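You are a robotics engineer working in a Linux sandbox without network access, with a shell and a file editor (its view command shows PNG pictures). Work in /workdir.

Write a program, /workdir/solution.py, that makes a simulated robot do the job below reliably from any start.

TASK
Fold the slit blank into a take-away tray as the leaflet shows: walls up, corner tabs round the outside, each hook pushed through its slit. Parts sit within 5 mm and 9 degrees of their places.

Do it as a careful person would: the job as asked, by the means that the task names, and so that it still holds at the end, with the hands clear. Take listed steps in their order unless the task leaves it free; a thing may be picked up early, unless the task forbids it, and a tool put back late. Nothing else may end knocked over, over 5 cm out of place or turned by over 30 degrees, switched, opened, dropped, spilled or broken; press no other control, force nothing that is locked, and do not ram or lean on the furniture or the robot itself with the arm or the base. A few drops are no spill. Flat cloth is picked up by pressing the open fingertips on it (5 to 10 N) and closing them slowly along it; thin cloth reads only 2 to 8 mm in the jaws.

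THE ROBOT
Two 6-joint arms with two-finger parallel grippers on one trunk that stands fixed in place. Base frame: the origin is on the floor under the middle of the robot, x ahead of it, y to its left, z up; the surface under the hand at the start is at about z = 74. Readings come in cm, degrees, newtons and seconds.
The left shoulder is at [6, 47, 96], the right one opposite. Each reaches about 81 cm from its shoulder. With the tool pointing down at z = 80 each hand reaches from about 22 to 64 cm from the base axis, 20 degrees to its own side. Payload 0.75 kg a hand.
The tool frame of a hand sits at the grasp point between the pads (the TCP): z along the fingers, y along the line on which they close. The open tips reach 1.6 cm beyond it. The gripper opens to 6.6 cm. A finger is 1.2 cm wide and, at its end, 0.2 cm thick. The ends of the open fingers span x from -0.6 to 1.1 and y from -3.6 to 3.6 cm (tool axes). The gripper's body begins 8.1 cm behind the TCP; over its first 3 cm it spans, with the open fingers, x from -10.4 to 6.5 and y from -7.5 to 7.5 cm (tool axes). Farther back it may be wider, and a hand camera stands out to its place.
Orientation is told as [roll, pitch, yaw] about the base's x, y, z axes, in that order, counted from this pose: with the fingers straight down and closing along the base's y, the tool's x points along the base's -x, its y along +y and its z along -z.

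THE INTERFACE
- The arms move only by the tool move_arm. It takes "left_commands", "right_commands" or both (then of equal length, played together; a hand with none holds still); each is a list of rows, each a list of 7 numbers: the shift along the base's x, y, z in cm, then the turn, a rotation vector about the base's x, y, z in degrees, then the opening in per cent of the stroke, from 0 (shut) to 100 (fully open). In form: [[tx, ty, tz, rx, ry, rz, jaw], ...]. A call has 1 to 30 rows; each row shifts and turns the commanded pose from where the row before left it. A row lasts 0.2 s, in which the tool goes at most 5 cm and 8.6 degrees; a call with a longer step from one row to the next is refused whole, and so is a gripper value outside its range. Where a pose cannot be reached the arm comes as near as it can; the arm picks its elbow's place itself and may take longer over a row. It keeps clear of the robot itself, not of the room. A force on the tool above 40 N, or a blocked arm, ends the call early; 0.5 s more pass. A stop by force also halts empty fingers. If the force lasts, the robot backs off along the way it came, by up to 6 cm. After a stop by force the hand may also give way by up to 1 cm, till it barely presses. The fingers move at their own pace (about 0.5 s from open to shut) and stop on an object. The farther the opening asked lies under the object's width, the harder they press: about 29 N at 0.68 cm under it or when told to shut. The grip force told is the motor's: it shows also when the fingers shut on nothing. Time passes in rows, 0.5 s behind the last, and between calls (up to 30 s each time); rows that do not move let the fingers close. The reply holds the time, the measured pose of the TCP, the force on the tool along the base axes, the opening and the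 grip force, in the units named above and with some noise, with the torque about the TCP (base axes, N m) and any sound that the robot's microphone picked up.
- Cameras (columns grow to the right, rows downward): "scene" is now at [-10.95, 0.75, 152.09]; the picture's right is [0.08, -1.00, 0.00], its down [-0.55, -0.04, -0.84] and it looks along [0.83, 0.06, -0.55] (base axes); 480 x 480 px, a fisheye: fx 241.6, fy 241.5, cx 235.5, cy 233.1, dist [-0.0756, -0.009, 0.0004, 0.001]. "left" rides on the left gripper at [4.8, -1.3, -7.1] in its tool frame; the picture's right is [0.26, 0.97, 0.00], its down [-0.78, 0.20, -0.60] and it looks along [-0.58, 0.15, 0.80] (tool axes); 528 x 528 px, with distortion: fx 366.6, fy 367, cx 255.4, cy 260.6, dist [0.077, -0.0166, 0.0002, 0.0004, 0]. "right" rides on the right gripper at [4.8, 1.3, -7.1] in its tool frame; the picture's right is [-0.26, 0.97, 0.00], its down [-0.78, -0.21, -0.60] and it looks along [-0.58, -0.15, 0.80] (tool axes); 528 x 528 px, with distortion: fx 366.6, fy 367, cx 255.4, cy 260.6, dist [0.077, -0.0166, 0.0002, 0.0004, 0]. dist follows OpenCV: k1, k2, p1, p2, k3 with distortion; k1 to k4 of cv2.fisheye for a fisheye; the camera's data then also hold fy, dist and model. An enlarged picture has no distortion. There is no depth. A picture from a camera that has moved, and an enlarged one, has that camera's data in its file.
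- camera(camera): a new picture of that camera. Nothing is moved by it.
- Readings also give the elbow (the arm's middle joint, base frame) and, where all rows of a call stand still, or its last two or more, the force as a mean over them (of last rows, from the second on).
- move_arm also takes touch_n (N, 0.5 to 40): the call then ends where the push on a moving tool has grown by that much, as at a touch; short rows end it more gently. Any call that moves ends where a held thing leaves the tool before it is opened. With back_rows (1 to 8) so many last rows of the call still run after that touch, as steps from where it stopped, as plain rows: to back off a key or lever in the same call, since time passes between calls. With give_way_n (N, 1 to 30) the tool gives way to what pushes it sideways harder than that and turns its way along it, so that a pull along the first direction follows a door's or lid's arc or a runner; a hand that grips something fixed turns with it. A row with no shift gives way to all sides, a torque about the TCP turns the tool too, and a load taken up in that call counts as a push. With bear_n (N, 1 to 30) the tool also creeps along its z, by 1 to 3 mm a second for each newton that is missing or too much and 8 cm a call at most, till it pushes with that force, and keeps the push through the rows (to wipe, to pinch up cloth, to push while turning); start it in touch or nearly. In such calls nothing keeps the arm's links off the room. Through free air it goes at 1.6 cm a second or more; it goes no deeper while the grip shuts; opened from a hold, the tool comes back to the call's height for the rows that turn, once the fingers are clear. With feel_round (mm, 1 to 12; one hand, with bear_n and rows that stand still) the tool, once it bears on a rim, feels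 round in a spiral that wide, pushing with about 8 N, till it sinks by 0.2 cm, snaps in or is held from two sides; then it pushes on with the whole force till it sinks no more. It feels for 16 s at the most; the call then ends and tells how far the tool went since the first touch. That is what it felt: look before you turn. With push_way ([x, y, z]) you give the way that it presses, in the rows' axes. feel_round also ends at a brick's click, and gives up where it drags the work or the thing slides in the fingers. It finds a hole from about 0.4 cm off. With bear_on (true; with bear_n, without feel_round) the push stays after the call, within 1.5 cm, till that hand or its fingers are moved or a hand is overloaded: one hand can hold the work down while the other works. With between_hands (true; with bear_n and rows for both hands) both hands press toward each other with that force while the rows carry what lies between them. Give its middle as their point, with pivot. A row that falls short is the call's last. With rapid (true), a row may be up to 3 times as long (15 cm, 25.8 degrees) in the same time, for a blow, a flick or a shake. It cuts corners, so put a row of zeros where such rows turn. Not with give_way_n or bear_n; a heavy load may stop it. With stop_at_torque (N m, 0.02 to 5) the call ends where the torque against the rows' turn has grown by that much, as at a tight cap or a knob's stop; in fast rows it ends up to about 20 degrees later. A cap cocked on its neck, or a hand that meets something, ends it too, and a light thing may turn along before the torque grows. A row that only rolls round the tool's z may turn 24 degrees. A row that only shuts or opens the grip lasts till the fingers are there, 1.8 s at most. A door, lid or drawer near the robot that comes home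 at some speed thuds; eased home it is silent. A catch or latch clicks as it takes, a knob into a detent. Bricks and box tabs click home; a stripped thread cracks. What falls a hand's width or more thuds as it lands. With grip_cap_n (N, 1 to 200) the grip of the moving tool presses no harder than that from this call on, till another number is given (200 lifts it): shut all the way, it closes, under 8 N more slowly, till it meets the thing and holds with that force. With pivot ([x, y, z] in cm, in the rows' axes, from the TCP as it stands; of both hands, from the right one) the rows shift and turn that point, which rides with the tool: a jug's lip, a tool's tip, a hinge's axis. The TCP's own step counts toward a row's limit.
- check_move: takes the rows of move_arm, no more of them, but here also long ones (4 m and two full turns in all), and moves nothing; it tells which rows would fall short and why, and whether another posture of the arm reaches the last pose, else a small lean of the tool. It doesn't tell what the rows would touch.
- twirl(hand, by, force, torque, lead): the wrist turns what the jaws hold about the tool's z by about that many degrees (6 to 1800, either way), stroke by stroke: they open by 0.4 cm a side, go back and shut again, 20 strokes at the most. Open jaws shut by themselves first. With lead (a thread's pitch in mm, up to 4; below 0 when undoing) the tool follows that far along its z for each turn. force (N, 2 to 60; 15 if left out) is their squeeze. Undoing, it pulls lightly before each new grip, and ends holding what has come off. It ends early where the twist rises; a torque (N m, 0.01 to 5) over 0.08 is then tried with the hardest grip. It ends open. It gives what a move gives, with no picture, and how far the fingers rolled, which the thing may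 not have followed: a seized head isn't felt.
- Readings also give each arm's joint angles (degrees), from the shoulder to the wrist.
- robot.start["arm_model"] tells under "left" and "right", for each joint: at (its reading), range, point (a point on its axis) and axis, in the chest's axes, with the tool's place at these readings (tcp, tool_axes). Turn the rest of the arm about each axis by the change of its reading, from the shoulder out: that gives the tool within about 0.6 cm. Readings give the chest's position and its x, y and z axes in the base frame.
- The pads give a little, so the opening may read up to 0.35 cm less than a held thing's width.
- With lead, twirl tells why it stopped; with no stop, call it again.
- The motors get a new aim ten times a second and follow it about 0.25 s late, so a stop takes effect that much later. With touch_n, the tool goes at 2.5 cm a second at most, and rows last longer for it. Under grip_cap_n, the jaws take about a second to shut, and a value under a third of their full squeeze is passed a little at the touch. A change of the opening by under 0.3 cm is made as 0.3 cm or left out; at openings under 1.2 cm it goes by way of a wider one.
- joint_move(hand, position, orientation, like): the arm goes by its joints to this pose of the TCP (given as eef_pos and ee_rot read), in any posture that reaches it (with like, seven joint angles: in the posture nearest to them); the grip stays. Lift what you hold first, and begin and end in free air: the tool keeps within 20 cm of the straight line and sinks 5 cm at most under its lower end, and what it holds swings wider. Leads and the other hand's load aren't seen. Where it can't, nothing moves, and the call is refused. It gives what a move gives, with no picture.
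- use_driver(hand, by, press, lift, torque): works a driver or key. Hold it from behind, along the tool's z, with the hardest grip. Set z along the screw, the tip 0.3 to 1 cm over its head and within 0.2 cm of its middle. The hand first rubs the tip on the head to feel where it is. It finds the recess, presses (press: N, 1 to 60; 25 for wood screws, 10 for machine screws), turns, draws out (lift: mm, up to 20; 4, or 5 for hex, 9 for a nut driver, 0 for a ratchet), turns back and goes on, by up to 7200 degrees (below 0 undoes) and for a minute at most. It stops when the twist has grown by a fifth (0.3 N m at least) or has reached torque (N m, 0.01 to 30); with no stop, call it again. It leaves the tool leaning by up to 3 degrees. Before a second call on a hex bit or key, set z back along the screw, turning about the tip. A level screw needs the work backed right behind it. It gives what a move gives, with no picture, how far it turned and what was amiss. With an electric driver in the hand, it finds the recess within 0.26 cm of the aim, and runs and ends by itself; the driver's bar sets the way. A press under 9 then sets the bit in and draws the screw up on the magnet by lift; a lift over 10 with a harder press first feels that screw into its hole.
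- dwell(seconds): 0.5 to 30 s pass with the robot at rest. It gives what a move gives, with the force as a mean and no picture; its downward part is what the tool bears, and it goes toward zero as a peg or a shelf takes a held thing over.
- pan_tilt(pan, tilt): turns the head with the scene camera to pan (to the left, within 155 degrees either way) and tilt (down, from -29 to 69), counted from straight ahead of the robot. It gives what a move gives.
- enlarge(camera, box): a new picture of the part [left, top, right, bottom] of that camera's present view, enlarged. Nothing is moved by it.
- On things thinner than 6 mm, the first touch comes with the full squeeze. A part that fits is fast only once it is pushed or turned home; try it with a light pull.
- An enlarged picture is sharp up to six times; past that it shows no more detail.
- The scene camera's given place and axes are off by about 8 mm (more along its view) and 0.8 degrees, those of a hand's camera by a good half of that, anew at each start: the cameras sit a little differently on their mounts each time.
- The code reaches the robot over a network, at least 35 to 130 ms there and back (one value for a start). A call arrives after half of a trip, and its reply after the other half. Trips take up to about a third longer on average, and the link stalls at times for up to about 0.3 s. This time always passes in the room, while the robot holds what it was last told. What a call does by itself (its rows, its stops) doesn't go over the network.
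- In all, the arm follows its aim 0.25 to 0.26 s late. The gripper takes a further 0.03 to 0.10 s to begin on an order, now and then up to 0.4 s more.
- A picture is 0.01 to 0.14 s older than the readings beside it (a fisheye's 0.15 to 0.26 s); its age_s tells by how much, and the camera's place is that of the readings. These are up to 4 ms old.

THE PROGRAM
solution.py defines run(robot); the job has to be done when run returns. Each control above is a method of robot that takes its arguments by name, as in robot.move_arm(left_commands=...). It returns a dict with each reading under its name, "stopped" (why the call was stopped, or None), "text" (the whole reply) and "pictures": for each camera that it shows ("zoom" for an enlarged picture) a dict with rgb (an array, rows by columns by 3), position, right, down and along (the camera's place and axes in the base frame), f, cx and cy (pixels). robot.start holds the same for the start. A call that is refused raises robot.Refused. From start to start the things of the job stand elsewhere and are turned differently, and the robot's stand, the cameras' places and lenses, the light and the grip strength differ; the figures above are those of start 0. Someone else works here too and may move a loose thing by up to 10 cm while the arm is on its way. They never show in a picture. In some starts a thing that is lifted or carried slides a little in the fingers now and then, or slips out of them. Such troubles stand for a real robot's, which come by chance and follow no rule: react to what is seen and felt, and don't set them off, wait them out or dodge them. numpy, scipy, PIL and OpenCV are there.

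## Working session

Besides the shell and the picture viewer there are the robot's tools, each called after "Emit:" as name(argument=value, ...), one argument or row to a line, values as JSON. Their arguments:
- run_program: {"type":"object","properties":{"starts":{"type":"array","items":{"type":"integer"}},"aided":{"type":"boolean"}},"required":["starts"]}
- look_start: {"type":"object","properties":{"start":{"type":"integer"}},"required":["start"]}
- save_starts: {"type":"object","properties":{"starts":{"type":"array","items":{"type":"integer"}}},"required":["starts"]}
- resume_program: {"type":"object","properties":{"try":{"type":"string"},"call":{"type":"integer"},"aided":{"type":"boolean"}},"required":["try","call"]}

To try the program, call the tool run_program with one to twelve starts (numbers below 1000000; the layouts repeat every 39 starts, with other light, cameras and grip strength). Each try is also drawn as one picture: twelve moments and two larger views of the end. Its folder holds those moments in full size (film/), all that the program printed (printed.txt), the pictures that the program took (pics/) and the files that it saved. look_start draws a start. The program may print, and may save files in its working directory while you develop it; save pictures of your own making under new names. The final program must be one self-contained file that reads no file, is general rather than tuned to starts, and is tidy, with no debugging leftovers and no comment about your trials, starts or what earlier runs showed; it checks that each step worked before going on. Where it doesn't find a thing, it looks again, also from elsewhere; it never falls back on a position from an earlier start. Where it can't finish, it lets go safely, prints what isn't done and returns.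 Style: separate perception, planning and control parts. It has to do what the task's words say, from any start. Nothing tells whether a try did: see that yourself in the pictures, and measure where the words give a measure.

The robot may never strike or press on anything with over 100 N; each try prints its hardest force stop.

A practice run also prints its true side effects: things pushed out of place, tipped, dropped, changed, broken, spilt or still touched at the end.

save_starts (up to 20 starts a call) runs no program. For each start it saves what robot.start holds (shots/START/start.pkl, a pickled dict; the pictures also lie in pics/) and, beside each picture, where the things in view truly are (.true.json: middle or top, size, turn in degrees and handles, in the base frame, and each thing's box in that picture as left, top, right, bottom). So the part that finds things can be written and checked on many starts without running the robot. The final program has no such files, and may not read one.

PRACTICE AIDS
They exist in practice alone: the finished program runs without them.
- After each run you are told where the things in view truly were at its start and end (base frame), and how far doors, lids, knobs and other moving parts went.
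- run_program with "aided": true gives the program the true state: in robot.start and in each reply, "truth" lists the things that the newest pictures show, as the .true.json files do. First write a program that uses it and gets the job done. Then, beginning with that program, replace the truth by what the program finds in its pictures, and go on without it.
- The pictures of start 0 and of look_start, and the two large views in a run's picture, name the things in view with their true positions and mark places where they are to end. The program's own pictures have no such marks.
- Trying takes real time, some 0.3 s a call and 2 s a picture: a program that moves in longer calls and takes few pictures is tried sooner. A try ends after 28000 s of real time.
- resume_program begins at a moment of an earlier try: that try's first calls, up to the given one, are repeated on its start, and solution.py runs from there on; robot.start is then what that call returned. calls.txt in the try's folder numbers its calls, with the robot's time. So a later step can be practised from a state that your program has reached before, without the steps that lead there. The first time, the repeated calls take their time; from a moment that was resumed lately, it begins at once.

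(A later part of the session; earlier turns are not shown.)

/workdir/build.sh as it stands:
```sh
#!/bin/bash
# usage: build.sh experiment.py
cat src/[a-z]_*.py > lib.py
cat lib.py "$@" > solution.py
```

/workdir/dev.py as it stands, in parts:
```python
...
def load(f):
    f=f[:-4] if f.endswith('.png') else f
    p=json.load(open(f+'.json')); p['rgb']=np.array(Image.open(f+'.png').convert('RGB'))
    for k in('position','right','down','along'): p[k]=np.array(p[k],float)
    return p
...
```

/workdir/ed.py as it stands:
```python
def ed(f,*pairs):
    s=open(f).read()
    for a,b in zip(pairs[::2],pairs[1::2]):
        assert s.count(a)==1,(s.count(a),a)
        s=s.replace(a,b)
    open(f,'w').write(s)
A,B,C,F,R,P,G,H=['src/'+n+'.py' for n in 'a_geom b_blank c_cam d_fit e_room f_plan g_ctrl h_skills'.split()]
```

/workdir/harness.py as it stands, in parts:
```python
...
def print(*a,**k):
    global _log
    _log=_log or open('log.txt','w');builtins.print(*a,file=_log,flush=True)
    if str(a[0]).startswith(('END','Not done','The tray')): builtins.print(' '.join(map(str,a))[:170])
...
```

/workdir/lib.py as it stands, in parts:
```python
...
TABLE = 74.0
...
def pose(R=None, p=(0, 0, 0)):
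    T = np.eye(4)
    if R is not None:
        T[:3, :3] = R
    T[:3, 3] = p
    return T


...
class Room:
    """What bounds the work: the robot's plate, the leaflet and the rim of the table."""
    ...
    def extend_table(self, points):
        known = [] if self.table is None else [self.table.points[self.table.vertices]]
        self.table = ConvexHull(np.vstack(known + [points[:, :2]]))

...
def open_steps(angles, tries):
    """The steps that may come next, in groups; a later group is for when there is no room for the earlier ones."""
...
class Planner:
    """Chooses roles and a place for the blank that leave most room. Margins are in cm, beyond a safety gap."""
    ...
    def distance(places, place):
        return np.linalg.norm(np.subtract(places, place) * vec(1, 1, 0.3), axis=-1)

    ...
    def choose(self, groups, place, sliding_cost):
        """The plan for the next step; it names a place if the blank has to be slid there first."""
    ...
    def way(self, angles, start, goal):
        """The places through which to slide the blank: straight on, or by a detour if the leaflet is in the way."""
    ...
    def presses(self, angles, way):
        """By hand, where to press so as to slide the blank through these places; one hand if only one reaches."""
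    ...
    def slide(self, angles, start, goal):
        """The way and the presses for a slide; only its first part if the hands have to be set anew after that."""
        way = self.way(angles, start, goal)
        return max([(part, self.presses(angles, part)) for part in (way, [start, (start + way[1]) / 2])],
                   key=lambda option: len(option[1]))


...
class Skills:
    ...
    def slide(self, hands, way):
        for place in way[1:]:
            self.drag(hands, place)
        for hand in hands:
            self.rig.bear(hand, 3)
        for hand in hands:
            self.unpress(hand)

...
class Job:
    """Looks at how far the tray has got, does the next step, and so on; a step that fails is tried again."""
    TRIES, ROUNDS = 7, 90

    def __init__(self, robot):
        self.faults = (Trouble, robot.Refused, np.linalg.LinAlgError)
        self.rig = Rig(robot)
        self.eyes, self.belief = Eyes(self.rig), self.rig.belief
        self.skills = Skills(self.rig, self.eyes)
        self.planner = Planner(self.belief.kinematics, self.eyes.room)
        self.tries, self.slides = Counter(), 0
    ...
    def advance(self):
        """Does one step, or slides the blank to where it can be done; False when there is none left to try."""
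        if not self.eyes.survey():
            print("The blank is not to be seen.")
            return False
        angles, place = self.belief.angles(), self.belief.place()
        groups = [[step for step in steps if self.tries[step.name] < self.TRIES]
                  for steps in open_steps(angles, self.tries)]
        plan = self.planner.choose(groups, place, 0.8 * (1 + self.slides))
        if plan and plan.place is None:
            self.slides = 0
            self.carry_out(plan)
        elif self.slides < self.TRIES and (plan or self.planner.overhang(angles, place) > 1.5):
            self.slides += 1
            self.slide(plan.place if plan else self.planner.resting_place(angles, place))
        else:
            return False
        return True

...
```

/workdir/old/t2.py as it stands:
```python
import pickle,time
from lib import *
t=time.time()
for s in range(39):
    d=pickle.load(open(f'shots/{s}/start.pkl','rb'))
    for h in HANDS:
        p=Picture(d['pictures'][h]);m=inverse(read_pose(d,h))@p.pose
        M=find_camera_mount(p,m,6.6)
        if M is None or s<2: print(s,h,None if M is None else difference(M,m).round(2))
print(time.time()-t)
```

```bash
cd /workdir && cat src/g_ctrl.py; tail -40 runs/077_start104/printed.txt; grep -n "def ramp" -A6 src/a_geom.py; grep -n "def grid" -A4 src/a_geom.py
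```

```text
# ---------------------------------------------------------------- control: the arms

class Trouble(Exception):
    """A step could not be done."""


class Arm:
    """One arm's readings and command, with the sag and the play that lie between the two."""
    SAG = vec(0, 1.19, 1.2, 4, 4, 4)                    # degrees per metre of lever
    PLAY = vec(0.16, 0.25, 0.39, 0.16, 0.16, 0.12)      # degrees, without load
    PLAY_BY_LOAD = vec(0, 0.65, 0, 0, 0, 0)             # degrees per metre of lever
    STIFFNESS = vec(1.1, 4.2, 4.2, 3.0, 3.0, 3.0)       # N m per degree
    STILL = vec(0.04, 0.06, 0.06, 0.05, 0.05, 0.1)      # degrees: a smaller step is left out

    def __init__(self, start, hand):
        self.hand, self.kinematics = hand, Kinematics(start, hand)
        self.joints = np.delete(start[hand + "_joint angles"], 2)
        self.read(start)
        self.goal = self.joints.copy()
        self.aim = self.joints + self.SAG * self.levers(self.joints) + vec(0, 0.27, 0, 0, 0, 0)
        self.heading, self.load = np.zeros(6), np.zeros(6)
        self.jaw = STROKE

    def read(self, reply):
        self.pose = read_pose(reply, self.hand)
        told = np.delete(reply[self.hand + "_joint angles"], 2)
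        solved = self.kinematics.solve(self.pose, told)
        self.joints = told if solved is None or np.abs(solved - told).max() > 1.5 else solved
        self.opening = reply[self.hand + "_opening"]
        self.squeeze = reply[self.hand + "_gripper_force"]

    def levers(self, joints):
        """The levers (m) at which the weights of the upper arm, the forearm and the hand hang on each joint."""
        T, points, axes = self.kinematics.chain(joints)
        rise = [np.cross(axes, p - points)[:, 2] / 100 for p in (points[2], points[3], T[:3, 3])]
        return rise[0] * (np.arange(6) < 2) + rise[1] * (np.arange(6) < 3) + 0.5 * rise[2]

    def load_for(self, force, point):
        """By how much the aims must lie beyond the joints for this point of the tool to push with this force."""
        T, points, axes = self.kinematics.chain(self.joints)
        return np.cross(axes, apply(T, point) - points) @ force / 100 / self.STIFFNESS

    def aims_for(self, path, load, free):
        """Joint aims that lead the joints through these angles in spite of their sag and play."""
        aims, at = [], self.joints if free else self.goal
        loaded = (np.abs(load) > 0.5 * self.PLAY) & (np.arange(6) != 1)
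        growing = np.abs(load) > np.abs(self.load) + 0.2 * self.PLAY
        self.heading = np.where(loaded & growing, np.sign(load), self.heading)
        for k, joints in enumerate(path):
            against = loaded & ((joints - at) * load < 0) & (self.heading * load > 0)
            moving = np.abs(joints - at) > np.where(against, 0.6 * self.PLAY, self.STILL)
            self.heading = np.where(moving, np.sign(joints - at), self.heading)
            at = np.where(moving, joints, at)
            levers = self.levers(at)
            aims.append(at + self.SAG * levers + self.heading * (self.PLAY + self.PLAY_BY_LOAD * np.abs(levers))
                        + self.load + (load - self.load) * (k + 1) / len(path))
        self.load, self.goal = load, at
        return aims

    def aim_at(self, joints, load, heading):
        levers = self.levers(joints)
        self.goal, self.load, self.heading = joints, load, heading
        return joints + self.SAG * levers + heading * (self.PLAY + self.PLAY_BY_LOAD * np.abs(levers)) + load

    def restart(self, sagging):
        """After a stop the command is the measured pose; a hand that has lost its load is spared the sag."""
        balance = self.aim_at(self.joints.copy(), np.zeros(6), np.zeros(6))
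        self.aim = self.joints.copy() if sagging else balance

    def learn(self, before):
        """After a move that nothing held up: where a joint came to rest tells where its aim truly lies."""
        travel, error = np.abs(self.joints - before), self.joints - self.goal
        limit = max(1, travel.max() / 10)
        telling = (travel > 2 * self.STILL) | (error * self.heading < 0)
        self.aim = self.aim + 0.5 * np.clip(error, -limit, limit) * telling


class Rig:
    """Moves the hands to poses in the blank's frame, as far as the belief knows the readings' errors."""
    TRAVEL_HEIGHT, PARK = 10.0, vec(30, 35, TABLE + 14)
    FIRM = 16.0         # newtons of grip
    TIP_BIAS = 0.17     # the fingertips meet a surface this much lower than the cameras tell

    def __init__(self, robot):
        self.robot = robot
        self.arms = {hand: Arm(robot.start, hand) for hand in HANDS}
        self.belief = Belief({hand: arm.kinematics for hand, arm in self.arms.items()})
        self.clicks = 0

    def take(self, reply):
        self.clicks += "click" in reply["text"]
        for arm in self.arms.values():
            arm.read(reply)
        return reply

    def rest(self, seconds=0.5):
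        self.take(self.robot.dwell(seconds=seconds))

    def tool(self, hand, joints=None):
        joints = self.arms[hand].joints if joints is None else joints
        return inverse(self.belief.blank()) @ self.belief.tool(hand, joints)

    def tip(self, hand):
        return apply(self.tool(hand), TIP)

    def joints_for(self, hand, T, near=None):
        joints = self.arms[hand].kinematics.solve(self.belief.blank() @ T, near)
        if joints is None:
            raise Trouble("the %s hand cannot reach" % hand)
        return joints - self.belief.x[self.belief.ERRORS[hand]]

    def load_for(self, hand, force, point=TIP):
        return self.arms[hand].load_for(self.belief.blank()[:3, :3] @ force, point)

    def rows(self, hand, aims, jaws):
        arm = self.arms[hand]
        poses = [arm.kinematics.forward(q) for q in [arm.aim] + aims]
        return [[*map(float, difference(b, a)), float(np.clip(100 * jaw / STROKE, 0, 100))]
                for a, b, jaw in zip(poses, poses[1:], jaws)]

    def split(self, aims, jaws):
        """The same aims with others put in where a step is too long for one row."""
        steps = np.array([[max(np.linalg.norm(row[:3]) / 4.0, np.linalg.norm(row[3:6]) / 7.5)
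                           for row in self.rows(hand, aims[hand], jaws[hand])] for hand in aims])
        counts = np.maximum(1, np.ceil(steps.max(axis=0))).astype(int)
        finer = {hand: [a + (b - a) * (k + 1) / n for a, b, n in zip([self.arms[hand].aim] + path, path, counts)
                        for k in range(n)] for hand, path in aims.items()}
        return finer, {hand: list(np.repeat(jaws[hand], counts)) for hand in aims}

    def send(self, aims, jaws, loose=False, **options):
        """Plays joint aims and openings (lists of equal length by hand); loose: the card may leave the pads."""
        while any(aims.values()):
            aims, jaws = self.split(aims, jaws)
            commands = {hand + "_commands": self.rows(hand, aims[hand][:30], jaws[hand][:30]) for hand in aims}
            reply = self.take(self.robot.move_arm(**commands, **options))
            slip = re.search(r"row (\d+).*left the tool", reply["stopped"] or "")
            fault = reply["stopped"] or ("a pose was out of reach" if "out of reach" in reply["text"] else None)
            played = int(slip.group(1)) if slip else 30
            for hand in aims:
                arm = self.arms[hand]
                arm.aim, arm.jaw = aims[hand][:played][-1], jaws[hand][:played][-1]
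                aims[hand], jaws[hand] = aims[hand][played:], jaws[hand][played:]
            for hand, arm in self.arms.items():
                if reply["stopped"] or hand + " hand out of reach" in reply["text"]:
                    arm.restart(sagging=not (slip and hand in aims))
            if fault and not (slip and loose):
                raise Trouble(fault)

    def route(self, hand, poses, speed=2.5, spin=6.0, free=True):
        """Joint angles that lead the tool through these poses, at most so many cm and degrees a row."""
        arm = self.arms[hand]
        path = [arm.joints if free else arm.goal]
        at = self.tool(hand, path[0])
        for T in poses:
            d = difference(T, at)
            for share in ramp(0, 1, 1 / max(1, np.linalg.norm(d[:3]) / speed, np.linalg.norm(d[3:]) / spin))[1:]:
                path.append(self.joints_for(hand, between(at, T, share), path[-1]))
            at = T
        return path[1:]

    def lead(self, hand, path, opening=None, free=True, force=(0, 0, 0), point=TIP, **options):
        """Goes through joint angles; free: nothing touches the hand. Else a point of it comes to push with a force."""
        arm, before = self.arms[hand], self.arms[hand].joints
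        jaws = list(np.broadcast_to(arm.jaw if opening is None else opening, len(path)))
        self.send({hand: arm.aims_for(path, self.load_for(hand, force, point), free)}, {hand: jaws}, **options)
        if free:
            arm.learn(before)

    def follow(self, hand, poses, opening=None, speed=2.5, free=True, **options):
        self.lead(hand, self.route(hand, poses, speed, free=free), opening, free, **options)

    def settle(self, hand, T, within=0.07):
        for _ in range(5):
            self.follow(hand, [T])
            if np.linalg.norm(self.tip(hand) - apply(T, TIP)) < within:
                break

    def grip(self, hand, opening, **options):
        self.send({hand: [self.arms[hand].aim]}, {hand: [opening]}, loose=True, **options)

    def shut(self, hand):
        """Shuts the jaws firmly. They rest soon after meeting card that then gives way, till they are eased once."""
        arm = self.arms[hand]
        self.grip(hand, 0)
        for _ in range(4):
            if arm.squeeze > self.FIRM:
                break
            self.send({hand: [arm.aim] * 2}, {hand: [arm.opening + JAW_STEP, 0]}, loose=True)

    def bear(self, hand, newtons, sink=0.0):
        """Sinks by the shoulder alone, which leaves the other joints' play as it is, and presses down."""
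        arm, load = self.arms[hand], self.load_for(hand, -newtons * UP)
        shoulder = np.eye(6)[1]
        lever = np.radians(load[1] * arm.STIFFNESS[1] * 100 / newtons)
        start, aim = arm.aim, arm.aim_at(arm.joints + shoulder * sink / lever, load, shoulder)
        self.send({hand: [start + (aim - start) * k / 3 for k in (1, 2, 3)]}, {hand: [arm.jaw] * 3})

    def land(self, hand, T, within):
        """Sets the fingertips down lightly, after lining them up on the arc along which they will sink."""
        T = raised(T, -self.TIP_BIAS)
        spot = apply(T, TIP)
        arm = spot - apply(inverse(self.belief.blank()), self.arms[hand].kinematics.shoulder)
        way = np.r_[-arm[:2] * arm[2] / (arm[:2] @ arm[:2]), 1]
        for _ in range(5):
            for height in (0.85, 0.5):
                self.follow(hand, [pose(None, way * height) @ T])
            off = self.tip(hand) - spot
            if np.linalg.norm(off - way * off[2]) < within:
                break
        self.bear(hand, 2, sink=off[2])

    def rise(self, hand, height):
        """Goes straight up; an arm that is too stretched for that lifts by its shoulder."""
        arm, T = self.arms[hand], self.tool(hand)
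        arm.goal = arm.joints.copy()
        if self.tip(hand)[2] < height - 1:
            try:
                path = self.route(hand, [raised(T, 0.3), raised(T, 1), at_height(T, height)])
            except Trouble:
                path = list(arm.joints + np.outer((1, 2, 3, 4), (0, -3, 3, 0, 0, 0)))
            self.lead(hand, path, free=False, loose=True)

    def parked(self, hand):
        """Joint angles at which a hand is out of the way and may spin."""
        return self.arms[hand].kinematics.solve(tool_at(self.PARK * vec(1, 1 if hand == "left" else -1, 1), 180))

    def swing_through(self, hand, stops):
        path = [self.arms[hand].joints]
        for stop in stops:
            rows = int(np.max(np.abs(stop - path[-1]) / vec(4, 4, 5, 6, 6, 7))) + 1
            path += list(np.linspace(path[-1], stop, rows + 1)[1:])
        self.lead(hand, path[1:], STROKE)

    def park(self, hand):
        self.rise(hand, self.TRAVEL_HEIGHT)
        self.swing_through(hand, [np.r_[self.parked(hand)[:5], self.arms[hand].joints[5]]])

    def travel(self, hand, T):
        """Brings the open hand to a pose from above; a long spin is made where the hand parks."""
        self.rise(hand, self.TRAVEL_HEIGHT)
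        above, spin = self.joints_for(hand, at_height(T, self.TRAVEL_HEIGHT)), self.arms[hand].joints[5]
        detour = [np.r_[self.parked(hand)[:5], angle] for angle in (spin, above[5]) if abs(above[5] - spin) > 40]
        self.swing_through(hand, detour + [above, self.joints_for(hand, T, above)])


# ---------------------------------------------------------------- control: looking

class Eyes:
    """Takes pictures and keeps the belief and the room up to date with them."""
    HEAD_POSES = ((0, 52), (18, 46), (-18, 46), (0, 60))

    def __init__(self, rig):
        self.rig, self.robot, self.belief, self.room = rig, rig.robot, rig.belief, Room()
        self.head = None
        self.last_joints = {hand: arm.joints for hand, arm in rig.arms.items()}

    def picture(self, camera):
        return Picture(self.robot.camera(camera=camera)["pictures"][camera])

    def view(self, picture, source, leaflet=None, shapes=()):
        arms = self.rig.arms
        return View(self.belief, picture, source, {hand: arms[hand].joints for hand in HANDS},
                    {hand: arms[hand].opening for hand in HANDS}, leaflet, shapes)

    def calibrate(self, hand):
        """Finds how the camera sits on the open hand; tells whether the fingers were seen well enough for that."""
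        self.rig.rest()
        picture = self.picture(hand)
        told = inverse(self.rig.arms[hand].pose) @ picture.pose
        found = find_camera_mount(picture, told, STROKE)
        self.belief.mounts[hand] = told if found is None else found
        return found is not None

    def absorb(self, picture, source):
        beyond = self.room.beyond_table(self.belief.blank()[:3, 3])
        fit = fit_blank(self.belief, self.view(picture, source, self.room.leaflet, beyond))
        if fit.good():
            self.belief.x, self.belief.P = fit.x, fit.P
        return fit.good()

    def look(self, hand):
        """Looks at the blank from a hand; it must be about where it is thought to be."""
        self.rig.rest()
        joints = self.rig.arms[hand].joints
        self.belief.loosen_hand(hand, joints, min(1, 0.15 + np.abs(joints - self.last_joints[hand]).max() / 40))
        self.last_joints[hand] = joints
        if not self.absorb(self.picture(hand), hand):
            raise Trouble("the %s hand does not see the blank where it was" % hand)

    def survey(self):
        """Finds the leaflet, the table and the blank, turning the head elsewhere if need be; False if it cannot."""
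        for head in self.HEAD_POSES * 3:
            turned, self.head = head != self.head, head
            if turned:
                self.rig.take(self.robot.pan_tilt(pan=head[0], tilt=head[1]))
            self.rig.rest()
            picture = self.picture("scene")
            if turned:
                sight_plate(self.belief, picture)
            leaflets = find_leaflet(self.view(picture, "scene"), self.room.leaflet)
            if leaflets:
                self.room.leaflet = leaflets[0]
            if self.room.leaflet is None and head != self.HEAD_POSES[-1]:
                continue
            view = self.view(picture, "scene", self.room.leaflet)
            if any(self.locate(view, place) for place in find_blank(view, self.belief)[:2]):
                return True
            self.belief.loosen(Belief.ANGLES, 3)
        return False

    def locate(self, view, place):
        """Tells whether a close look bears out that the blank lies about at this place."""
        self.belief.forget(Belief.PLACE, place, vec(1, 1, 3))
        middle = np.clip(view.pixels([[*place[:2], TABLE]])[0], 70, view.picture.size - 70)
        box = [int(pixel) for pixel in np.r_[middle - 68, middle + 68]]
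        close = Picture(self.robot.enlarge(camera="scene", box=box)["pictures"]["zoom"])
        if not self.absorb(close, "scene"):
            return False
        if self.room.table is None:
            self.room.extend_table(apply(self.belief.blank(), rim_points(self.belief.angles())))
        self.room.extend_table(find_table(view))
        return True
Trying again: the front left hook has not gone far enough
Not done: the back side wall is not upright; the back right hook is not in its slit; the front right hook is not in its slit; the back left hook is not in its slit
103:def ramp(first, last, step):
104-    """Values from first to last, at most a step apart."""
105-    return np.linspace(first, last, int(np.ceil(abs(last - first) / step - 1e-9)) + 1)
106-
107-
108-def grid(*axes):
109-    return np.stack(np.meshgrid(*axes, indexing="ij"), axis=-1).reshape(-1, len(axes))
108:def grid(*axes):
109-    return np.stack(np.meshgrid(*axes, indexing="ij"), axis=-1).reshape(-1, len(axes))
110-
111-
112-def on_table(places):
```

```bash
cd /workdir && cat > e2.py <<'EOF'
from ed import *
ed(P,'''        way = self.way(angles, start, goal)
        return max([(part, self.presses(angles, part)) for part in (way, [start, (start + way[1]) / 2])],
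                   key=lambda option: len(option[1]))
''','''        way = np.array(self.way(angles, start, goal))
        marks = np.r_[0, np.cumsum(self.distance(way[1:], way[:-1]))]
        parts = [np.vstack([way[marks < end], [np.interp(end, marks, values) for values in way.T]])
                 for end in marks[-1] * np.linspace(1, 0.25, 6)]
        return max([(part, self.presses(angles, part)) for part in parts], key=lambda option: len(option[1]))
''')
EOF
python3 e2.py && cat src/[a-z]_*.py > lib.py && cat > t9.py <<'EOF'
from t2 import *
states=pickle.load(open('t8.pkl','rb'))
for k in (0,3,7):
    A,place,leaf,tb=states[k]
    room=Room();room.leaflet=leaf;room.extend_table(np.c_[tb,np.full(len(tb),TABLE)] if tb.shape[1]==2 else tb);P=Planner(K,room)
    rng=np.random.default_rng(k)
    print('state',k,place,leaf)
    for n in range(10):
        p=P.choose(open_steps(A,Counter()),place,.8*(1+n))
        print('  ',place,p.step.name,p.place,'q%.1f m%.1f'%(p.merit,p.margin))
        if p.place is None: break
        t=time.time();w,pr=P.slide(A,place,p.place);print('      way',*w[1:],{h:(r.pose[:2,3],r.drawback) for h,r in pr.items()},'%.1fs'%(time.time()-t))
        place=w[-1]+rng.normal(size=3)*(.3,.3,1)
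EOF
python3 t9.py
```

```text
state 0 [  45.   -14.8 -110. ] [ 59.2  23.2 -81.4]
   [  45.   -14.8 -110. ] bend the back left hook [ 39. -18. -54.] q-0.5 m2.3
      way [  41.  -18. -110.] [ 39.4 -18.  -65. ] {'left': (array([-11.8,  -7.4]), 0.24000000000000002), 'right': (array([11.1,  0. ]), 0.0)} 0.1s
   [ 39.4 -18.  -64.3] bend the back left hook None q0.3 m2.0
state 3 [  42.2  -17.4 -110. ] [ 59.2  23.5 -81.4]
   [  42.2  -17.4 -110. ] bend the back left hook [ 39. -18. -54.] q-0.5 m2.4
      way [  41.1  -18.  -110. ] [ 39.3 -18.  -63. ] {'left': (array([-11.8,  -7.4]), 0.24000000000000002), 'right': (array([11.1,  0. ]), 0.0)} 0.1s
   [ 40.  -18.8 -62.6] bend the back left hook None q0.5 m0.8
state 7 [ 41.2 -17.9 -73.1] [ 59.2  23.5 -81.4]
   [ 41.2 -17.9 -73.1] bend the back left hook [ 39. -18. -54.] q-0.3 m2.4
      way [ 39.7 -18.  -59.7] {'left': (array([-11.8,  -6.6]), 0.24000000000000002), 'right': (array([11.1,  0. ]), 0.0)} 0.1s
   [ 39.7 -17.9 -60. ] bend the back left hook None q0.6 m1.5
```

```bash
cd /workdir && cat > e2.py <<'EOF'
from ed import *
ed(H,'TRIES, ROUNDS = 7, 90','TRIES, SLIDES, ROUNDS = 7, 12, 90','elif self.slides < self.TRIES and','elif self.slides < self.SLIDES and')
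EOF
python3 e2.py && ./build.sh && nproc && (seq 0 38 | OMP_NUM_THREADS=1 OPENBLAS_NUM_THREADS=1 xargs -P $(nproc) -n 5 python3 t2.py 0 | sort -n)
```

```text
2
0 slides 6 worst 0.4 draw 0.0 _ce_ceoocB_cFrrtu_ktuk_t'uk_t'uk 9s
1 slides 7 worst 0.0 draw 0.0 _ce~ceoocF_cBr_rtu'kt'u'_k_t'uktu_k 10s
2 slides 6 worst 0.2 draw 0.4 _ce_ceoo_cF_cBrtu_ktukt'u_kt'uk 11s
3 slides 7 worst -0.1 draw 0.4 _ce_ceoocB_cFrrtu'ktu_k_tu'_k_t'uk(-0.1) 8s
4 slides 7 worst 0.7 draw 0.0 _ce_ceoo_cF_cBr_rtuktuk_t'uk_t'uk 12s
5 slides 9 worst -0.3 draw 0.4 ~ce(-0.1)~ce(-0.2)o(-0.2)o(-0.2)cF(-0.2)~cBr_rtu'(-0.3)_t'u'_k'_k_t'uk_tuk 15s
6 slides 6 worst -0.0 draw 0.0 ce_ceoo_cF_cBrtu_ktuk_t'uk(-0.0)_t'uk 11s
7 slides 6 worst -0.1 draw 0.0 _ce_ceoocF_cBr_tutu'kk(-0.1)_t'uk_t'uk 10s
8 slides 6 worst -0.1 draw 0.0 ce_ceoo_cF_cBrtu_ktuk_t'uk(-0.1)_t'uk 12s
9 slides 5 worst 0.5 draw 0.8 _ce_ceoocB_cFrrtu'ktu_kt'u_kt'uk 9s
10 slides 4 worst 0.4 draw 0.4 ce_ceoocB_cFr_rt'uktuktuk_t'uk 6s
11 slides 6 worst 0.9 draw 0.0 _ce_ceoocB_cFrrtu_ktuk_t'uk_t'uk 9s
12 slides 7 worst 0.5 draw 0.0 _ce_ceoo_cB_cFr_rt'uk_tuktuk_t'uk 12s
13 slides 5 worst 0.1 draw 0.0 ce_ceoocF_cBrtu_ktuk_t'uk_t'uk 8s
14 slides 9 worst -0.6 draw 0.0 ~ce~ce(-0.6)o(-0.0)o(-0.0)~cF~cBr~rtuk_t'u'_k_tuk~t'uk 13s
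15 slides 9 worst -0.0 draw 0.0 _ce~ce(-0.0)o(-0.0)o(-0.0)cF(-0.0)_cBr_r(-0.0)t(-0.0)u'k_t'u'_k_t'u_k_tuk 11s
16 slides 6 worst 0.3 draw 0.4 _ce_ceoocF_cBrt_uktuk_t'u_kt'uk 10s
17 slides 6 worst -0.1 draw 0.0 ~ce_ceoocBcFr_rtu'ktuk(-0.1)_tu'_k_t'uk(-0.1) 9s
18 slides 8 worst 0.5 draw 0.0 _ce_ceoo_cB_cFr_rt'u_k_tuktuk_t'uk 13s
19 slides 5 worst 0.9 draw 0.0 ce_ceoocB_cFrrtu_ktuk_t'uk_t'uk 8s
20 slides 6 worst 0.3 draw 0.4 _ce_ceoocB_cFr_rtuktukt'u'_k_t'uk 8s
21 slides 5 worst -0.1 draw 0.4 _ce_ceoo_cB_cFrrtu'ktuk(-0.1)_t'u'kt'uk 11s
22 slides 6 worst 0.5 draw 0.0 ce_ceoo_cF_cBrtu_ktuk_t'uk_t'u'k 10s
23 slides 5 worst 0.2 draw 0.4 ~ce_ceoocB_cFr_rtuktukt'u'_kt'uk 8s
24 slides 8 worst 0.3 draw 0.0 _ce_ceoocF_cBr_tuktuk_t'u_k_t'u_k 12s
25 slides 6 worst 0.3 draw 0.4 ce_ceoo_cF_cBrtu_ktuk_t'uk_t'uk 11s
26 slides 7 worst -0.0 draw 0.4 _ce_ce(-0.0)o(-0.0)o(-0.0)cB(-0.0)~cFrrtu~kt'u'_ktu_k_t'uk 11s
27 slides 7 worst -0.1 draw 0.4 ce(-0.1)_ceoo_cF_cBr_rtuktuk_tu'_k_t'uk 13s
28 slides 8 worst -0.1 draw 0.0 _ce_ceoo_cF_cBrtu_ktuk_tu'_k_t'uk(-0.1) 13s
29 slides 6 worst -0.1 draw 0.0 _ce_ceoo_cF_cBr_rtu'ktut'u'k'k(-0.1)_t'uk 11s
30 slides 5 worst 0.1 draw 0.0 ce_ceoocF_cBrtu_ktuk_t'uk_t'uk 8s
31 slides 6 worst -0.1 draw 0.0 _ce_ceoocF_cBr_rtu'ktuk(-0.1)_tu'k_t'uk 10s
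32 slides 6 worst 0.1 draw 0.4 _ce_ceoocB_cFrrtu_ktuk_t'u'k_t'uk 9s
33 slides 4 worst 0.5 draw 0.0 ceceoocB_cFrrtu_ktuk_t'uk_t'uk 8s
34 slides 3 worst -0.1 draw 0.4 ce_ceoocF_cBrtu'ktut'uk(-0.1)_kt'uk 7s
35 slides 6 worst 0.6 draw 0.4 ce_ceoo_cF_cBrt_uktuk_t'u_kt'uk 12s
36 slides 6 worst -0.1 draw 0.4 _ce_ceoocB_cFrrtu'ktuk(-0.1)_tu'_k_t'uk 10s
37 slides 6 worst 0.2 draw 0.0 ce_ceoo_cF_cBrtu_ktuk_t'u'k_t'uk 11s
38 slides 5 worst 0.6 draw 0.4 ce_ceoocF_cBrtu_ktuk_t'u_kt'uk 9s
```

```bash
cd /workdir && cp -r src old/src_078 && cp solution.py old/solution_078.py && cmp lib.py solution.py && awk 'length>120' solution.py | wc -l
```

```text
0
```

Emit:
run_program(
  starts=[143,131,80,82,84,86,87,88,89,90,91,94],
  aided=false,
)

```text
start 143: the program ran to its end; ended at 1638 s after 1093 calls; force stops 0; side effects: none; picture: runs/078_start143/film.png
truly, at the start (base frame, cm): slit tray blank middle [29.4, 20.6, 74.1], turned -83.0 degrees; slit tray blank right end wall middle [31.5, 3.8, 74.1], turned to 0.0 degrees (shut 90.0, open 0.0); slit tray blank back right hook middle [44.5, 3.3, 74.1], turned to 0.0 degrees (shut 90.0, open 0.0); slit tray blank back right corner tab middle [44.3, 5.5, 74.1], turned to 0.0 degrees (shut 90.0, open 0.0); slit tray blank back left hook middle [39.9, 41.0, 74.1], turned to 0.0 degrees (shut 90.0, open 0.0); slit tray blank back left corner tab middle [40.2, 38.9, 74.1], turned to 0.0 degrees (shut 90.0, open 0.0); slit tray blank left end wall middle [27.3, 37.4, 74.1], turned to 0.0 degrees (shut 90.0, open 0.0); slit tray blank back side wall middle [42.1, 22.2, 74.1], turned to 0.0 degrees (shut 90.0, open 0.0); tray leaflet middle [58.3, 23.1, 87.3], turned -81.0 degrees
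truly, at the end (base frame, cm): slit tray blank middle [36.7, -4.0, 74.1], turned -72.0 degrees; slit tray blank front right corner tab middle [32.5, -21.5, 76.1], turned to 89.8 degrees (shut 90.0, open 0.0); slit tray blank front right hook middle [33.9, -20.5, 76.1], turned to 95.4 degrees (shut 90.0, open 0.0); slit tray blank right end wall middle [41.3, -18.4, 76.0], turned to 89.4 degrees (shut 90.0, open 0.0); slit tray blank back left corner tab middle [40.9, 13.4, 76.1], turned to 89.7 degrees (shut 90.0, open 0.0); slit tray blank back left hook middle [39.5, 12.5, 76.1], turned to 95.1 degrees (shut 90.0, open 0.0); slit tray blank left end wall middle [32.1, 10.3, 76.0], turned to 89.5 degrees (shut 90.0, open 0.0); slit tray blank back right hook middle [48.6, -15.8, 76.1], turned to 90.5 degrees (shut 90.0, open 0.0); tray leaflet middle [58.3, 23.1, 87.3], turned -81.0 degrees; slit tray blank back right corner tab middle [50.3, -15.7, 76.1], turned to 90.0 degrees (shut 90.0, open 0.0); slit tray blank front left hook middle [24.8, 7.7, 76.1], turned to 95.2 degrees (shut 90.0, open 0.0); slit tray blank front side wall middle [26.4, -7.4, 76.0], turned to 90.7 degrees (shut 90.0, open 0.0); slit tray blank front left corner tab middle [23.1, 7.7, 76.1], turned to 89.4 degrees (shut 90.0, open 0.0); slit tray blank back side wall middle [47.1, -0.7, 76.0], turned to 90.9 degrees (shut 90.0, open 0.0)
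truly, parts that move: slit tray blank right end wall turns from 90 (shut) to 0 (open) degrees: 0 at the start, -0.9 to 162.9 on the way, 89.4 at the end; slit tray blank back right hook turns from 90 (shut) to 0 (open) degrees: 0 at the start, 0 to 172 on the way, 90.5 at the end; slit tray blank back right corner tab turns from 90 (shut) to 0 (open) degrees: 0 at the start, 0 to 90.2 on the way, 90 at the end; slit tray blank back left hook turns from 90 (shut) to 0 (open) degrees: 0 at the start, 0 to 172 on the way, 95.1 at the end; slit tray blank back left corner tab turns from 90 (shut) to 0 (open) degrees: 0 at the start, 0 to 90.3 on the way, 89.7 at the end; slit tray blank left end wall turns from 90 (shut) to 0 (open) degrees: 0 at the start, 0 to 172 on the way, 89.5 at the end; slit tray blank back side wall turns from 90 (shut) to 0 (open) degrees: 0 at the start, 0 to 90.9 on the way, 90.9 at the end; slit tray blank front right corner tab turns from 90 (shut) to 0 (open) degrees: 0 at the start, 0 to 90.1 on the way, 89.8 at the end
Trying again: the left hand cannot reach
The tray is folded and all four hooks hold.

start 131: the program ran to its end; ended at 1702 s after 1139 calls; force stops 0; side effects: none; picture: runs/078_start131/film.png
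truly, at the start (base frame, cm): slit tray blank middle [28.9, 12.9, 74.1], turned -95.0 degrees; slit tray blank right end wall middle [27.4, -4.0, 74.1], turned to 0.0 degrees (shut 90.0, open 0.0); slit tray blank back left hook middle [43.5, 30.7, 74.1], turned to 0.0 degrees (shut 90.0, open 0.0); slit tray blank back right corner tab middle [40.3, -5.0, 74.1], turned to 0.0 degrees (shut 90.0, open 0.0); slit tray blank left end wall middle [30.5, 29.8, 74.1], turned to 0.0 degrees (shut 90.0, open 0.0); slit tray blank back right hook middle [40.1, -7.2, 74.1], turned to 0.0 degrees (shut 90.0, open 0.0); slit tray blank back left corner tab middle [43.3, 28.5, 74.1], turned to 0.0 degrees (shut 90.0, open 0.0); slit tray blank back side wall middle [41.7, 11.7, 74.1], turned to 0.0 degrees (shut 90.0, open 0.0); tray leaflet middle [64.3, 24.5, 87.3], turned -107.0 degrees
truly, at the end (base frame, cm): slit tray blank middle [37.2, -3.7, 74.1], turned -69.0 degrees; slit tray blank front right corner tab middle [34.0, -21.3, 76.1], turned to 89.9 degrees (shut 90.0, open 0.0); slit tray blank front right hook middle [35.4, -20.3, 76.1], turned to 90.5 degrees (shut 90.0, open 0.0); slit tray blank right end wall middle [42.6, -17.8, 76.0], turned to 89.4 degrees (shut 90.0, open 0.0); slit tray blank back left corner tab middle [40.5, 14.0, 76.1], turned to 89.7 degrees (shut 90.0, open 0.0); slit tray blank back left hook middle [39.1, 12.9, 76.1], turned to 90.5 degrees (shut 90.0, open 0.0); slit tray blank left end wall middle [31.8, 10.4, 76.0], turned to 89.4 degrees (shut 90.0, open 0.0); slit tray blank front side wall middle [27.1, -7.6, 76.0], turned to 90.7 degrees (shut 90.0, open 0.0); slit tray blank front left hook middle [24.8, 7.5, 76.1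], turned to 90.3 degrees (shut 90.0, open 0.0); slit tray blank back right hook middle [49.7, -14.7, 76.1], turned to 92.6 degrees (shut 90.0, open 0.0); slit tray blank front left corner tab middle [23.0, 7.3, 76.1], turned to 89.0 degrees (shut 90.0, open 0.0); slit tray blank back right corner tab middle [51.4, -14.6, 76.1], turned to 90.1 degrees (shut 90.0, open 0.0); tray leaflet middle [64.5, 24.4, 87.3], turned -106.0 degrees; slit tray blank back side wall middle [47.4, 0.2, 76.0], turned to 90.9 degrees (shut 90.0, open 0.0)
truly, parts that move: slit tray blank right end wall turns from 90 (shut) to 0 (open) degrees: 0 at the start, 0 to 168.1 on the way, 89.4 at the end; slit tray blank back left hook turns from 90 (shut) to 0 (open) degrees: 0 at the start, 0 to 172 on the way, 90.5 at the end; slit tray blank back right corner tab turns from 90 (shut) to 0 (open) degrees: 0 at the start, 0 to 90.2 on the way, 90.1 at the end; slit tray blank left end wall turns from 90 (shut) to 0 (open) degrees: 0 at the start, 0 to 172 on the way, 89.4 at the end; slit tray blank back right hook turns from 90 (shut) to 0 (open) degrees: 0 at the start, 0 to 172 on the way, 92.6 at the end; slit tray blank back left corner tab turns from 90 (shut) to 0 (open) degrees: 0 at the start, 0 to 90.2 on the way, 89.7 at the end; slit tray blank back side wall turns from 90 (shut) to 0 (open) degrees: 0 at the start, 0 to 90.9 on the way, 90.9 at the end; slit tray blank front right corner tab turns from 90 (shut) to 0 (open) degrees: 0 at the start, 0 to 90.3 on the way, 89.9 at the end
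Trying again: the left hand does not see the blank where it was
The tray is folded and all four hooks hold.

start 80: the program ran to its end; ended at 1388 s after 902 calls; force stops 0; side effects: none; picture: runs/078_start80/film.png
truly, at the start (base frame, cm): slit tray blank middle [35.3, 4.4, 74.1], turned -80.0 degrees; slit tray blank back left hook middle [44.7, 25.4, 74.1], turned to 0.0 degrees (shut 90.0, open 0.0); slit tray blank left end wall middle [32.4, 21.1, 74.1], turned to 0.0 degrees (shut 90.0, open 0.0); slit tray blank back left corner tab middle [45.1, 23.3, 74.1], turned to 0.0 degrees (shut 90.0, open 0.0); slit tray blank front right corner tab middle [25.5, -14.4, 74.1], turned to 0.0 degrees (shut 90.0, open 0.0); slit tray blank front right hook middle [26.0, -16.5, 74.1], turned to 0.0 degrees (shut 90.0, open 0.0); slit tray blank front side wall middle [22.8, 2.2, 74.1], turned to 0.0 degrees (shut 90.0, open 0.0); slit tray blank right end wall middle [38.3, -12.2, 74.1], turned to 0.0 degrees (shut 90.0, open 0.0); slit tray blank back side wall middle [47.9, 6.7, 74.1], turned to 0.0 degrees (shut 90.0, open 0.0); slit tray blank back right corner tab middle [51.0, -9.9, 74.1], turned to 0.0 degrees (shut 90.0, open 0.0); slit tray blank back right hook middle [51.4, -12.0, 74.1], turned to 0.0 degrees (shut 90.0, open 0.0)
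truly, at the end (base frame, cm): slit tray blank middle [37.9, -12.0, 74.1], turned -66.0 degrees; slit tray blank front right corner tab middle [35.7, -29.8, 76.1], turned to 89.5 degrees (shut 90.0, open 0.0); slit tray blank front right hook middle [37.0, -28.7, 76.1], turned to 92.2 degrees (shut 90.0, open 0.0); slit tray blank right end wall middle [44.1, -25.8, 76.0], turned to 89.5 degrees (shut 90.0, open 0.0); slit tray blank front side wall middle [28.0, -16.5, 76.0], turned to 90.4 degrees (shut 90.0, open 0.0); slit tray blank back right hook middle [51.0, -22.4, 76.1], turned to 92.8 degrees (shut 90.0, open 0.0); slit tray blank back right corner tab middle [52.7, -22.2, 76.1], turned to 89.9 degrees (shut 90.0, open 0.0); slit tray blank back left corner tab middle [40.2, 5.8, 76.1], turned to 90.2 degrees (shut 90.0, open 0.0); slit tray blank back left hook middle [38.9, 4.6, 76.1], turned to 95.3 degrees (shut 90.0, open 0.0); slit tray blank back side wall middle [47.8, -7.6, 76.0], turned to 90.9 degrees (shut 90.0, open 0.0); slit tray blank left end wall middle [31.8, 1.7, 76.0], turned to 89.4 degrees (shut 90.0, open 0.0); slit tray blank front left hook middle [24.8, -1.6, 76.1], turned to 90.4 degrees (shut 90.0, open 0.0); slit tray blank front left corner tab middle [23.1, -1.9, 76.1], turned to 89.7 degrees (shut 90.0, open 0.0)
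truly, parts that move: slit tray blank back left hook turns from 90 (shut) to 0 (open) degrees: 0 at the start, 0 to 172 on the way, 95.3 at the end; slit tray blank left end wall turns from 90 (shut) to 0 (open) degrees: 0 at the start, 0 to 172 on the way, 89.4 at the end; slit tray blank back left corner tab turns from 90 (shut) to 0 (open) degrees: 0 at the start, 0 to 90.3 on the way, 90.2 at the end; slit tray blank front right corner tab turns from 90 (shut) to 0 (open) degrees: 0 at the start, 0 to 90.3 on the way, 89.5 at the end; slit tray blank front right hook turns from 90 (shut) to 0 (open) degrees: 0 at the start, 0 to 172 on the way, 92.2 at the end; slit tray blank front side wall turns from 90 (shut) to 0 (open) degrees: 0 at the start, 0 to 90.9 on the way, 90.4 at the end; slit tray blank right end wall turns from 90 (shut) to 0 (open) degrees: 0 at the start, 0 to 172 on the way, 89.5 at the end; slit tray blank back side wall turns from 90 (shut) to 0 (open) degrees: 0 at the start, 0 to 90.9 on the way, 90.9 at the end
The tray is folded and all four hooks hold.

start 82: the program ran to its end; ended at 1404 s after 953 calls; force stops 0; side effects: none; picture: runs/078_start82/film.png
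truly, at the start (base frame, cm): slit tray blank middle [30.4, 0.1, 74.1], turned -70.0 degrees; slit tray blank back left corner tab middle [36.7, 20.3, 74.1], turned to 0.0 degrees (shut 90.0, open 0.0); slit tray blank back left hook middle [35.9, 22.4, 74.1], turned to 0.0 degrees (shut 90.0, open 0.0); slit tray blank right end wall middle [36.2, -15.8, 74.1], turned to 0.0 degrees (shut 90.0, open 0.0); slit tray blank left end wall middle [24.5, 16.0, 74.1], turned to 0.0 degrees (shut 90.0, open 0.0); slit tray blank front right corner tab middle [24.1, -20.2, 74.1], turned to 0.0 degrees (shut 90.0, open 0.0); slit tray blank back side wall middle [42.4, 4.5, 74.1], turned to 0.0 degrees (shut 90.0, open 0.0); slit tray blank back right corner tab middle [48.3, -11.2, 74.1], turned to 0.0 degrees (shut 90.0, open 0.0); slit tray blank back right hook middle [49.1, -13.3, 74.1], turned to 0.0 degrees (shut 90.0, open 0.0); slit tray blank front side wall middle [18.4, -4.3, 74.1], turned to 0.0 degrees (shut 90.0, open 0.0); tray leaflet middle [69.4, 0.9, 87.3], turned -91.0 degrees
truly, at the end (base frame, cm): slit tray blank middle [37.0, -2.0, 74.1], turned -97.0 degrees; slit tray blank right end wall middle [35.1, -17.0, 76.0], turned to 89.4 degrees (shut 90.0, open 0.0); slit tray blank front right hook middle [27.5, -15.7, 76.1], turned to 92.5 degrees (shut 90.0, open 0.0); slit tray blank front right corner tab middle [25.8, -16.0, 76.1], turned to 89.9 degrees (shut 90.0, open 0.0); slit tray blank front left corner tab middle [29.8, 14.4, 76.1], turned to 89.5 degrees (shut 90.0, open 0.0); slit tray blank front left hook middle [31.3, 13.7, 76.1], turned to 95.2 degrees (shut 90.0, open 0.0); slit tray blank back right hook middle [42.7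, -17.7, 76.1], turned to 92.5 degrees (shut 90.0, open 0.0); slit tray blank back right corner tab middle [44.3, -18.4, 76.1], turned to 89.5 degrees (shut 90.0, open 0.0); slit tray blank left end wall middle [39.0, 12.9, 76.0], turned to 89.4 degrees (shut 90.0, open 0.0); slit tray blank back left hook middle [46.6, 11.6, 76.1], turned to 92.6 degrees (shut 90.0, open 0.0); slit tray blank back left corner tab middle [48.3, 11.9, 76.1], turned to 90.1 degrees (shut 90.0, open 0.0); slit tray blank front side wall middle [26.3, -0.6, 76.0], turned to 90.7 degrees (shut 90.0, open 0.0); slit tray blank back side wall middle [47.8, -3.4, 76.0], turned to 90.9 degrees (shut 90.0, open 0.0)
truly, parts that move: slit tray blank back left corner tab turns from 90 (shut) to 0 (open) degrees: 0 at the start, 0 to 90.2 on the way, 90.1 at the end; slit tray blank back left hook turns from 90 (shut) to 0 (open) degrees: 0 at the start, 0 to 172 on the way, 92.6 at the end; slit tray blank right end wall turns from 90 (shut) to 0 (open) degrees: 0 at the start, -0.9 to 163.2 on the way, 89.4 at the end; slit tray blank left end wall turns from 90 (shut) to 0 (open) degrees: 0 at the start, 0 to 172 on the way, 89.4 at the end; slit tray blank front right corner tab turns from 90 (shut) to 0 (open) degrees: 0 at the start, 0 to 90.2 on the way, 89.9 at the end; slit tray blank back side wall turns from 90 (shut) to 0 (open) degrees: 0 at the start, 0 to 90.9 on the way, 90.9 at the end; slit tray blank back right corner tab turns from 90 (shut) to 0 (open) degrees: 0 at the start, 0 to 90.3 on the way, 89.5 at the end; slit tray blank back right hook turns from 90 (shut) to 0 (open) degrees: 0 at the start, 0 to 172 on the way, 92.5 at the end
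Trying again: the right hand does not see the blank where it was
The tray is folded and all four hooks hold.

start 84: the program ran to its end; ended at 1472 s after 988 calls; force stops 0; side effects: none; picture: runs/078_start84/film.png
truly, at the start (base frame, cm): slit tray blank middle [34.8, 9.0, 74.1], turned -94.0 degrees; slit tray blank right end wall middle [33.5, -7.9, 74.1], turned to 0.0 degrees (shut 90.0, open 0.0); slit tray blank back right hook middle [46.2, -10.9, 74.1], turned to 0.0 degrees (shut 90.0, open 0.0); slit tray blank back right corner tab middle [46.4, -8.7, 74.1], turned to 0.0 degrees (shut 90.0, open 0.0); slit tray blank left end wall middle [36.0, 26.0, 74.1], turned to 0.0 degrees (shut 90.0, open 0.0); slit tray blank back left corner tab middle [48.9, 24.8, 74.1], turned to 0.0 degrees (shut 90.0, open 0.0); slit tray blank back left hook middle [49.1, 27.0, 74.1], turned to 0.0 degrees (shut 90.0, open 0.0); slit tray blank back side wall middle [47.5, 8.1, 74.1], turned to 0.0 degrees (shut 90.0, open 0.0); slit tray blank front side wall middle [22.0, 10.0, 74.1], turned to 0.0 degrees (shut 90.0, open 0.0); tray leaflet middle [71.4, 0.0, 87.3], turned -72.0 degrees
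truly, at the end (base frame, cm): slit tray blank middle [37.9, -1.6, 74.1], turned -72.0 degrees; slit tray blank front right corner tab middle [33.6, -19.1, 76.1], turned to 89.2 degrees (shut 90.0, open 0.0); slit tray blank front right hook middle [35.1, -18.1, 76.1], turned to 92.7 degrees (shut 90.0, open 0.0); slit tray blank left end wall middle [33.4, 12.7, 76.0], turned to 89.4 degrees (shut 90.0, open 0.0); slit tray blank back left corner tab middle [42.3, 15.8, 76.1], turned to 89.8 degrees (shut 90.0, open 0.0); slit tray blank back left hook middle [40.8, 14.8, 76.1], turned to 92.3 degrees (shut 90.0, open 0.0); slit tray blank right end wall middle [42.5, -16.0, 76.0], turned to 89.5 degrees (shut 90.0, open 0.0); slit tray blank front left hook middle [26.1, 10.2, 76.1], turned to 92.3 degrees (shut 90.0, open 0.0); slit tray blank front left corner tab middle [24.4, 10.2, 76.1], turned to 89.5 degrees (shut 90.0, open 0.0); slit tray blank back right hook middle [49.7, -13.4, 76.1], turned to 90.0 degrees (shut 90.0, open 0.0); slit tray blank back right corner tab middle [51.5, -13.4, 76.1], turned to 90.2 degrees (shut 90.0, open 0.0); slit tray blank front side wall middle [27.6, -4.9, 76.0], turned to 90.3 degrees (shut 90.0, open 0.0); slit tray blank back side wall middle [48.3, 1.6, 76.0], turned to 90.9 degrees (shut 90.0, open 0.0)
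truly, parts that move: slit tray blank right end wall turns from 90 (shut) to 0 (open) degrees: 0 at the start, 0 to 167.2 on the way, 89.5 at the end; slit tray blank back right hook turns from 90 (shut) to 0 (open) degrees: 0 at the start, 0 to 172 on the way, 90 at the end; slit tray blank back right corner tab turns from 90 (shut) to 0 (open) degrees: 0 at the start, 0 to 90.3 on the way, 90.2 at the end; slit tray blank left end wall turns from 90 (shut) to 0 (open) degrees: 0 at the start, 0 to 172 on the way, 89.4 at the end; slit tray blank back left corner tab turns from 90 (shut) to 0 (open) degrees: 0 at the start, -0.1 to 90.2 on the way, 89.8 at the end; slit tray blank back left hook turns from 90 (shut) to 0 (open) degrees: 0 at the start, -0.5 to 172 on the way, 92.3 at the end; slit tray blank back side wall turns from 90 (shut) to 0 (open) degrees: 0 at the start, 0 to 90.9 on the way, 90.9 at the end; slit tray blank front side wall turns from 90 (shut) to 0 (open) degrees: 0 at the start, 0 to 90.9 on the way, 90.3 at the end
The tray is folded and all four hooks hold.

start 86: the program ran to its end; ended at 1445 s after 958 calls; force stops 0; side effects: none; picture: runs/078_start86/film.png
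truly, at the start (base frame, cm): slit tray blank middle [42.9, 13.2, 74.1], turned -101.0 degrees; slit tray blank left end wall middle [46.1, 29.9, 74.1], turned to 0.0 degrees (shut 90.0, open 0.0); slit tray blank front left corner tab middle [33.4, 32.2, 74.1], turned to 0.0 degrees (shut 90.0, open 0.0); slit tray blank front side wall middle [30.4, 15.7, 74.1], turned to 0.0 degrees (shut 90.0, open 0.0); slit tray blank back left corner tab middle [58.8, 27.3, 74.1], turned to 0.0 degrees (shut 90.0, open 0.0); slit tray blank back left hook middle [59.2, 29.5, 74.1], turned to 0.0 degrees (shut 90.0, open 0.0); slit tray blank front right hook middle [26.6, -3.0, 74.1], turned to 0.0 degrees (shut 90.0, open 0.0); slit tray blank front right corner tab middle [27.0, -0.8, 74.1], turned to 0.0 degrees (shut 90.0, open 0.0); slit tray blank back side wall middle [55.5, 10.8, 74.1], turned to 0.0 degrees (shut 90.0, open 0.0); slit tray blank right end wall middle [39.7, -3.4, 74.1], turned to 0.0 degrees (shut 90.0, open 0.0); slit tray blank back right hook middle [52.0, -7.9, 74.1], turned to 0.0 degrees (shut 90.0, open 0.0); slit tray blank back right corner tab middle [52.4, -5.7, 74.1], turned to 0.0 degrees (shut 90.0, open 0.0); tray leaflet middle [73.5, 4.9, 87.3], turned -95.0 degrees
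truly, at the end (base frame, cm): slit tray blank middle [37.3, 4.2, 74.1], turned -89.0 degrees; slit tray blank front left corner tab middle [27.8, 19.4, 76.1], turned to 89.4 degrees (shut 90.0, open 0.0); slit tray blank front left hook middle [29.4, 18.9, 76.1], turned to 92.3 degrees (shut 90.0, open 0.0); slit tray blank left end wall middle [37.1, 19.3, 76.0], turned to 89.4 degrees (shut 90.0, open 0.0); slit tray blank back left hook middle [44.8, 19.1, 76.1], turned to 89.8 degrees (shut 90.0, open 0.0); slit tray blank back left corner tab middle [46.5, 19.7, 76.1], turned to 89.8 degrees (shut 90.0, open 0.0); slit tray blank front right corner tab middle [28.2, -11.2, 76.1], turned to 89.7 degrees (shut 90.0, open 0.0); slit tray blank front right hook middle [29.8, -10.7, 76.1], turned to 94.0 degrees (shut 90.0, open 0.0); slit tray blank right end wall middle [37.5, -10.9, 76.0], turned to 89.6 degrees (shut 90.0, open 0.0); slit tray blank back right hook middle [45.2, -10.5, 76.1], turned to 92.5 degrees (shut 90.0, open 0.0); slit tray blank back right corner tab middle [46.9, -11.0, 76.1], turned to 90.4 degrees (shut 90.0, open 0.0); slit tray blank front side wall middle [26.5, 4.1, 76.0], turned to 90.3 degrees (shut 90.0, open 0.0); slit tray blank back side wall middle [48.2, 4.4, 76.0], turned to 90.9 degrees (shut 90.0, open 0.0)
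truly, parts that move: slit tray blank left end wall turns from 90 (shut) to 0 (open) degrees: 0 at the start, 0 to 172 on the way, 89.4 at the end; slit tray blank front left corner tab turns from 90 (shut) to 0 (open) degrees: 0 at the start, 0 to 90.1 on the way, 89.4 at the end; slit tray blank front side wall turns from 90 (shut) to 0 (open) degrees: 0 at the start, 0 to 90.9 on the way, 90.3 at the end; slit tray blank back left corner tab turns from 90 (shut) to 0 (open) degrees: 0 at the start, 0 to 90.2 on the way, 89.8 at the end; slit tray blank back left hook turns from 90 (shut) to 0 (open) degrees: 0 at the start, -1.7 to 172 on the way, 89.8 at the end; slit tray blank front right hook turns from 90 (shut) to 0 (open) degrees: 0 at the start, 0 to 172 on the way, 94 at the end; slit tray blank front right corner tab turns from 90 (shut) to 0 (open) degrees: 0 at the start, 0 to 90.7 on the way, 89.7 at the end; slit tray blank back side wall turns from 90 (shut) to 0 (open) degrees: 0 at the start, 0 to 90.9 on the way, 90.9 at the end
The tray is folded and all four hooks hold.

start 87: the program ran to its end; ended at 1389 s after 945 calls; force stops 0; side effects: none; picture: runs/078_start87/film.png
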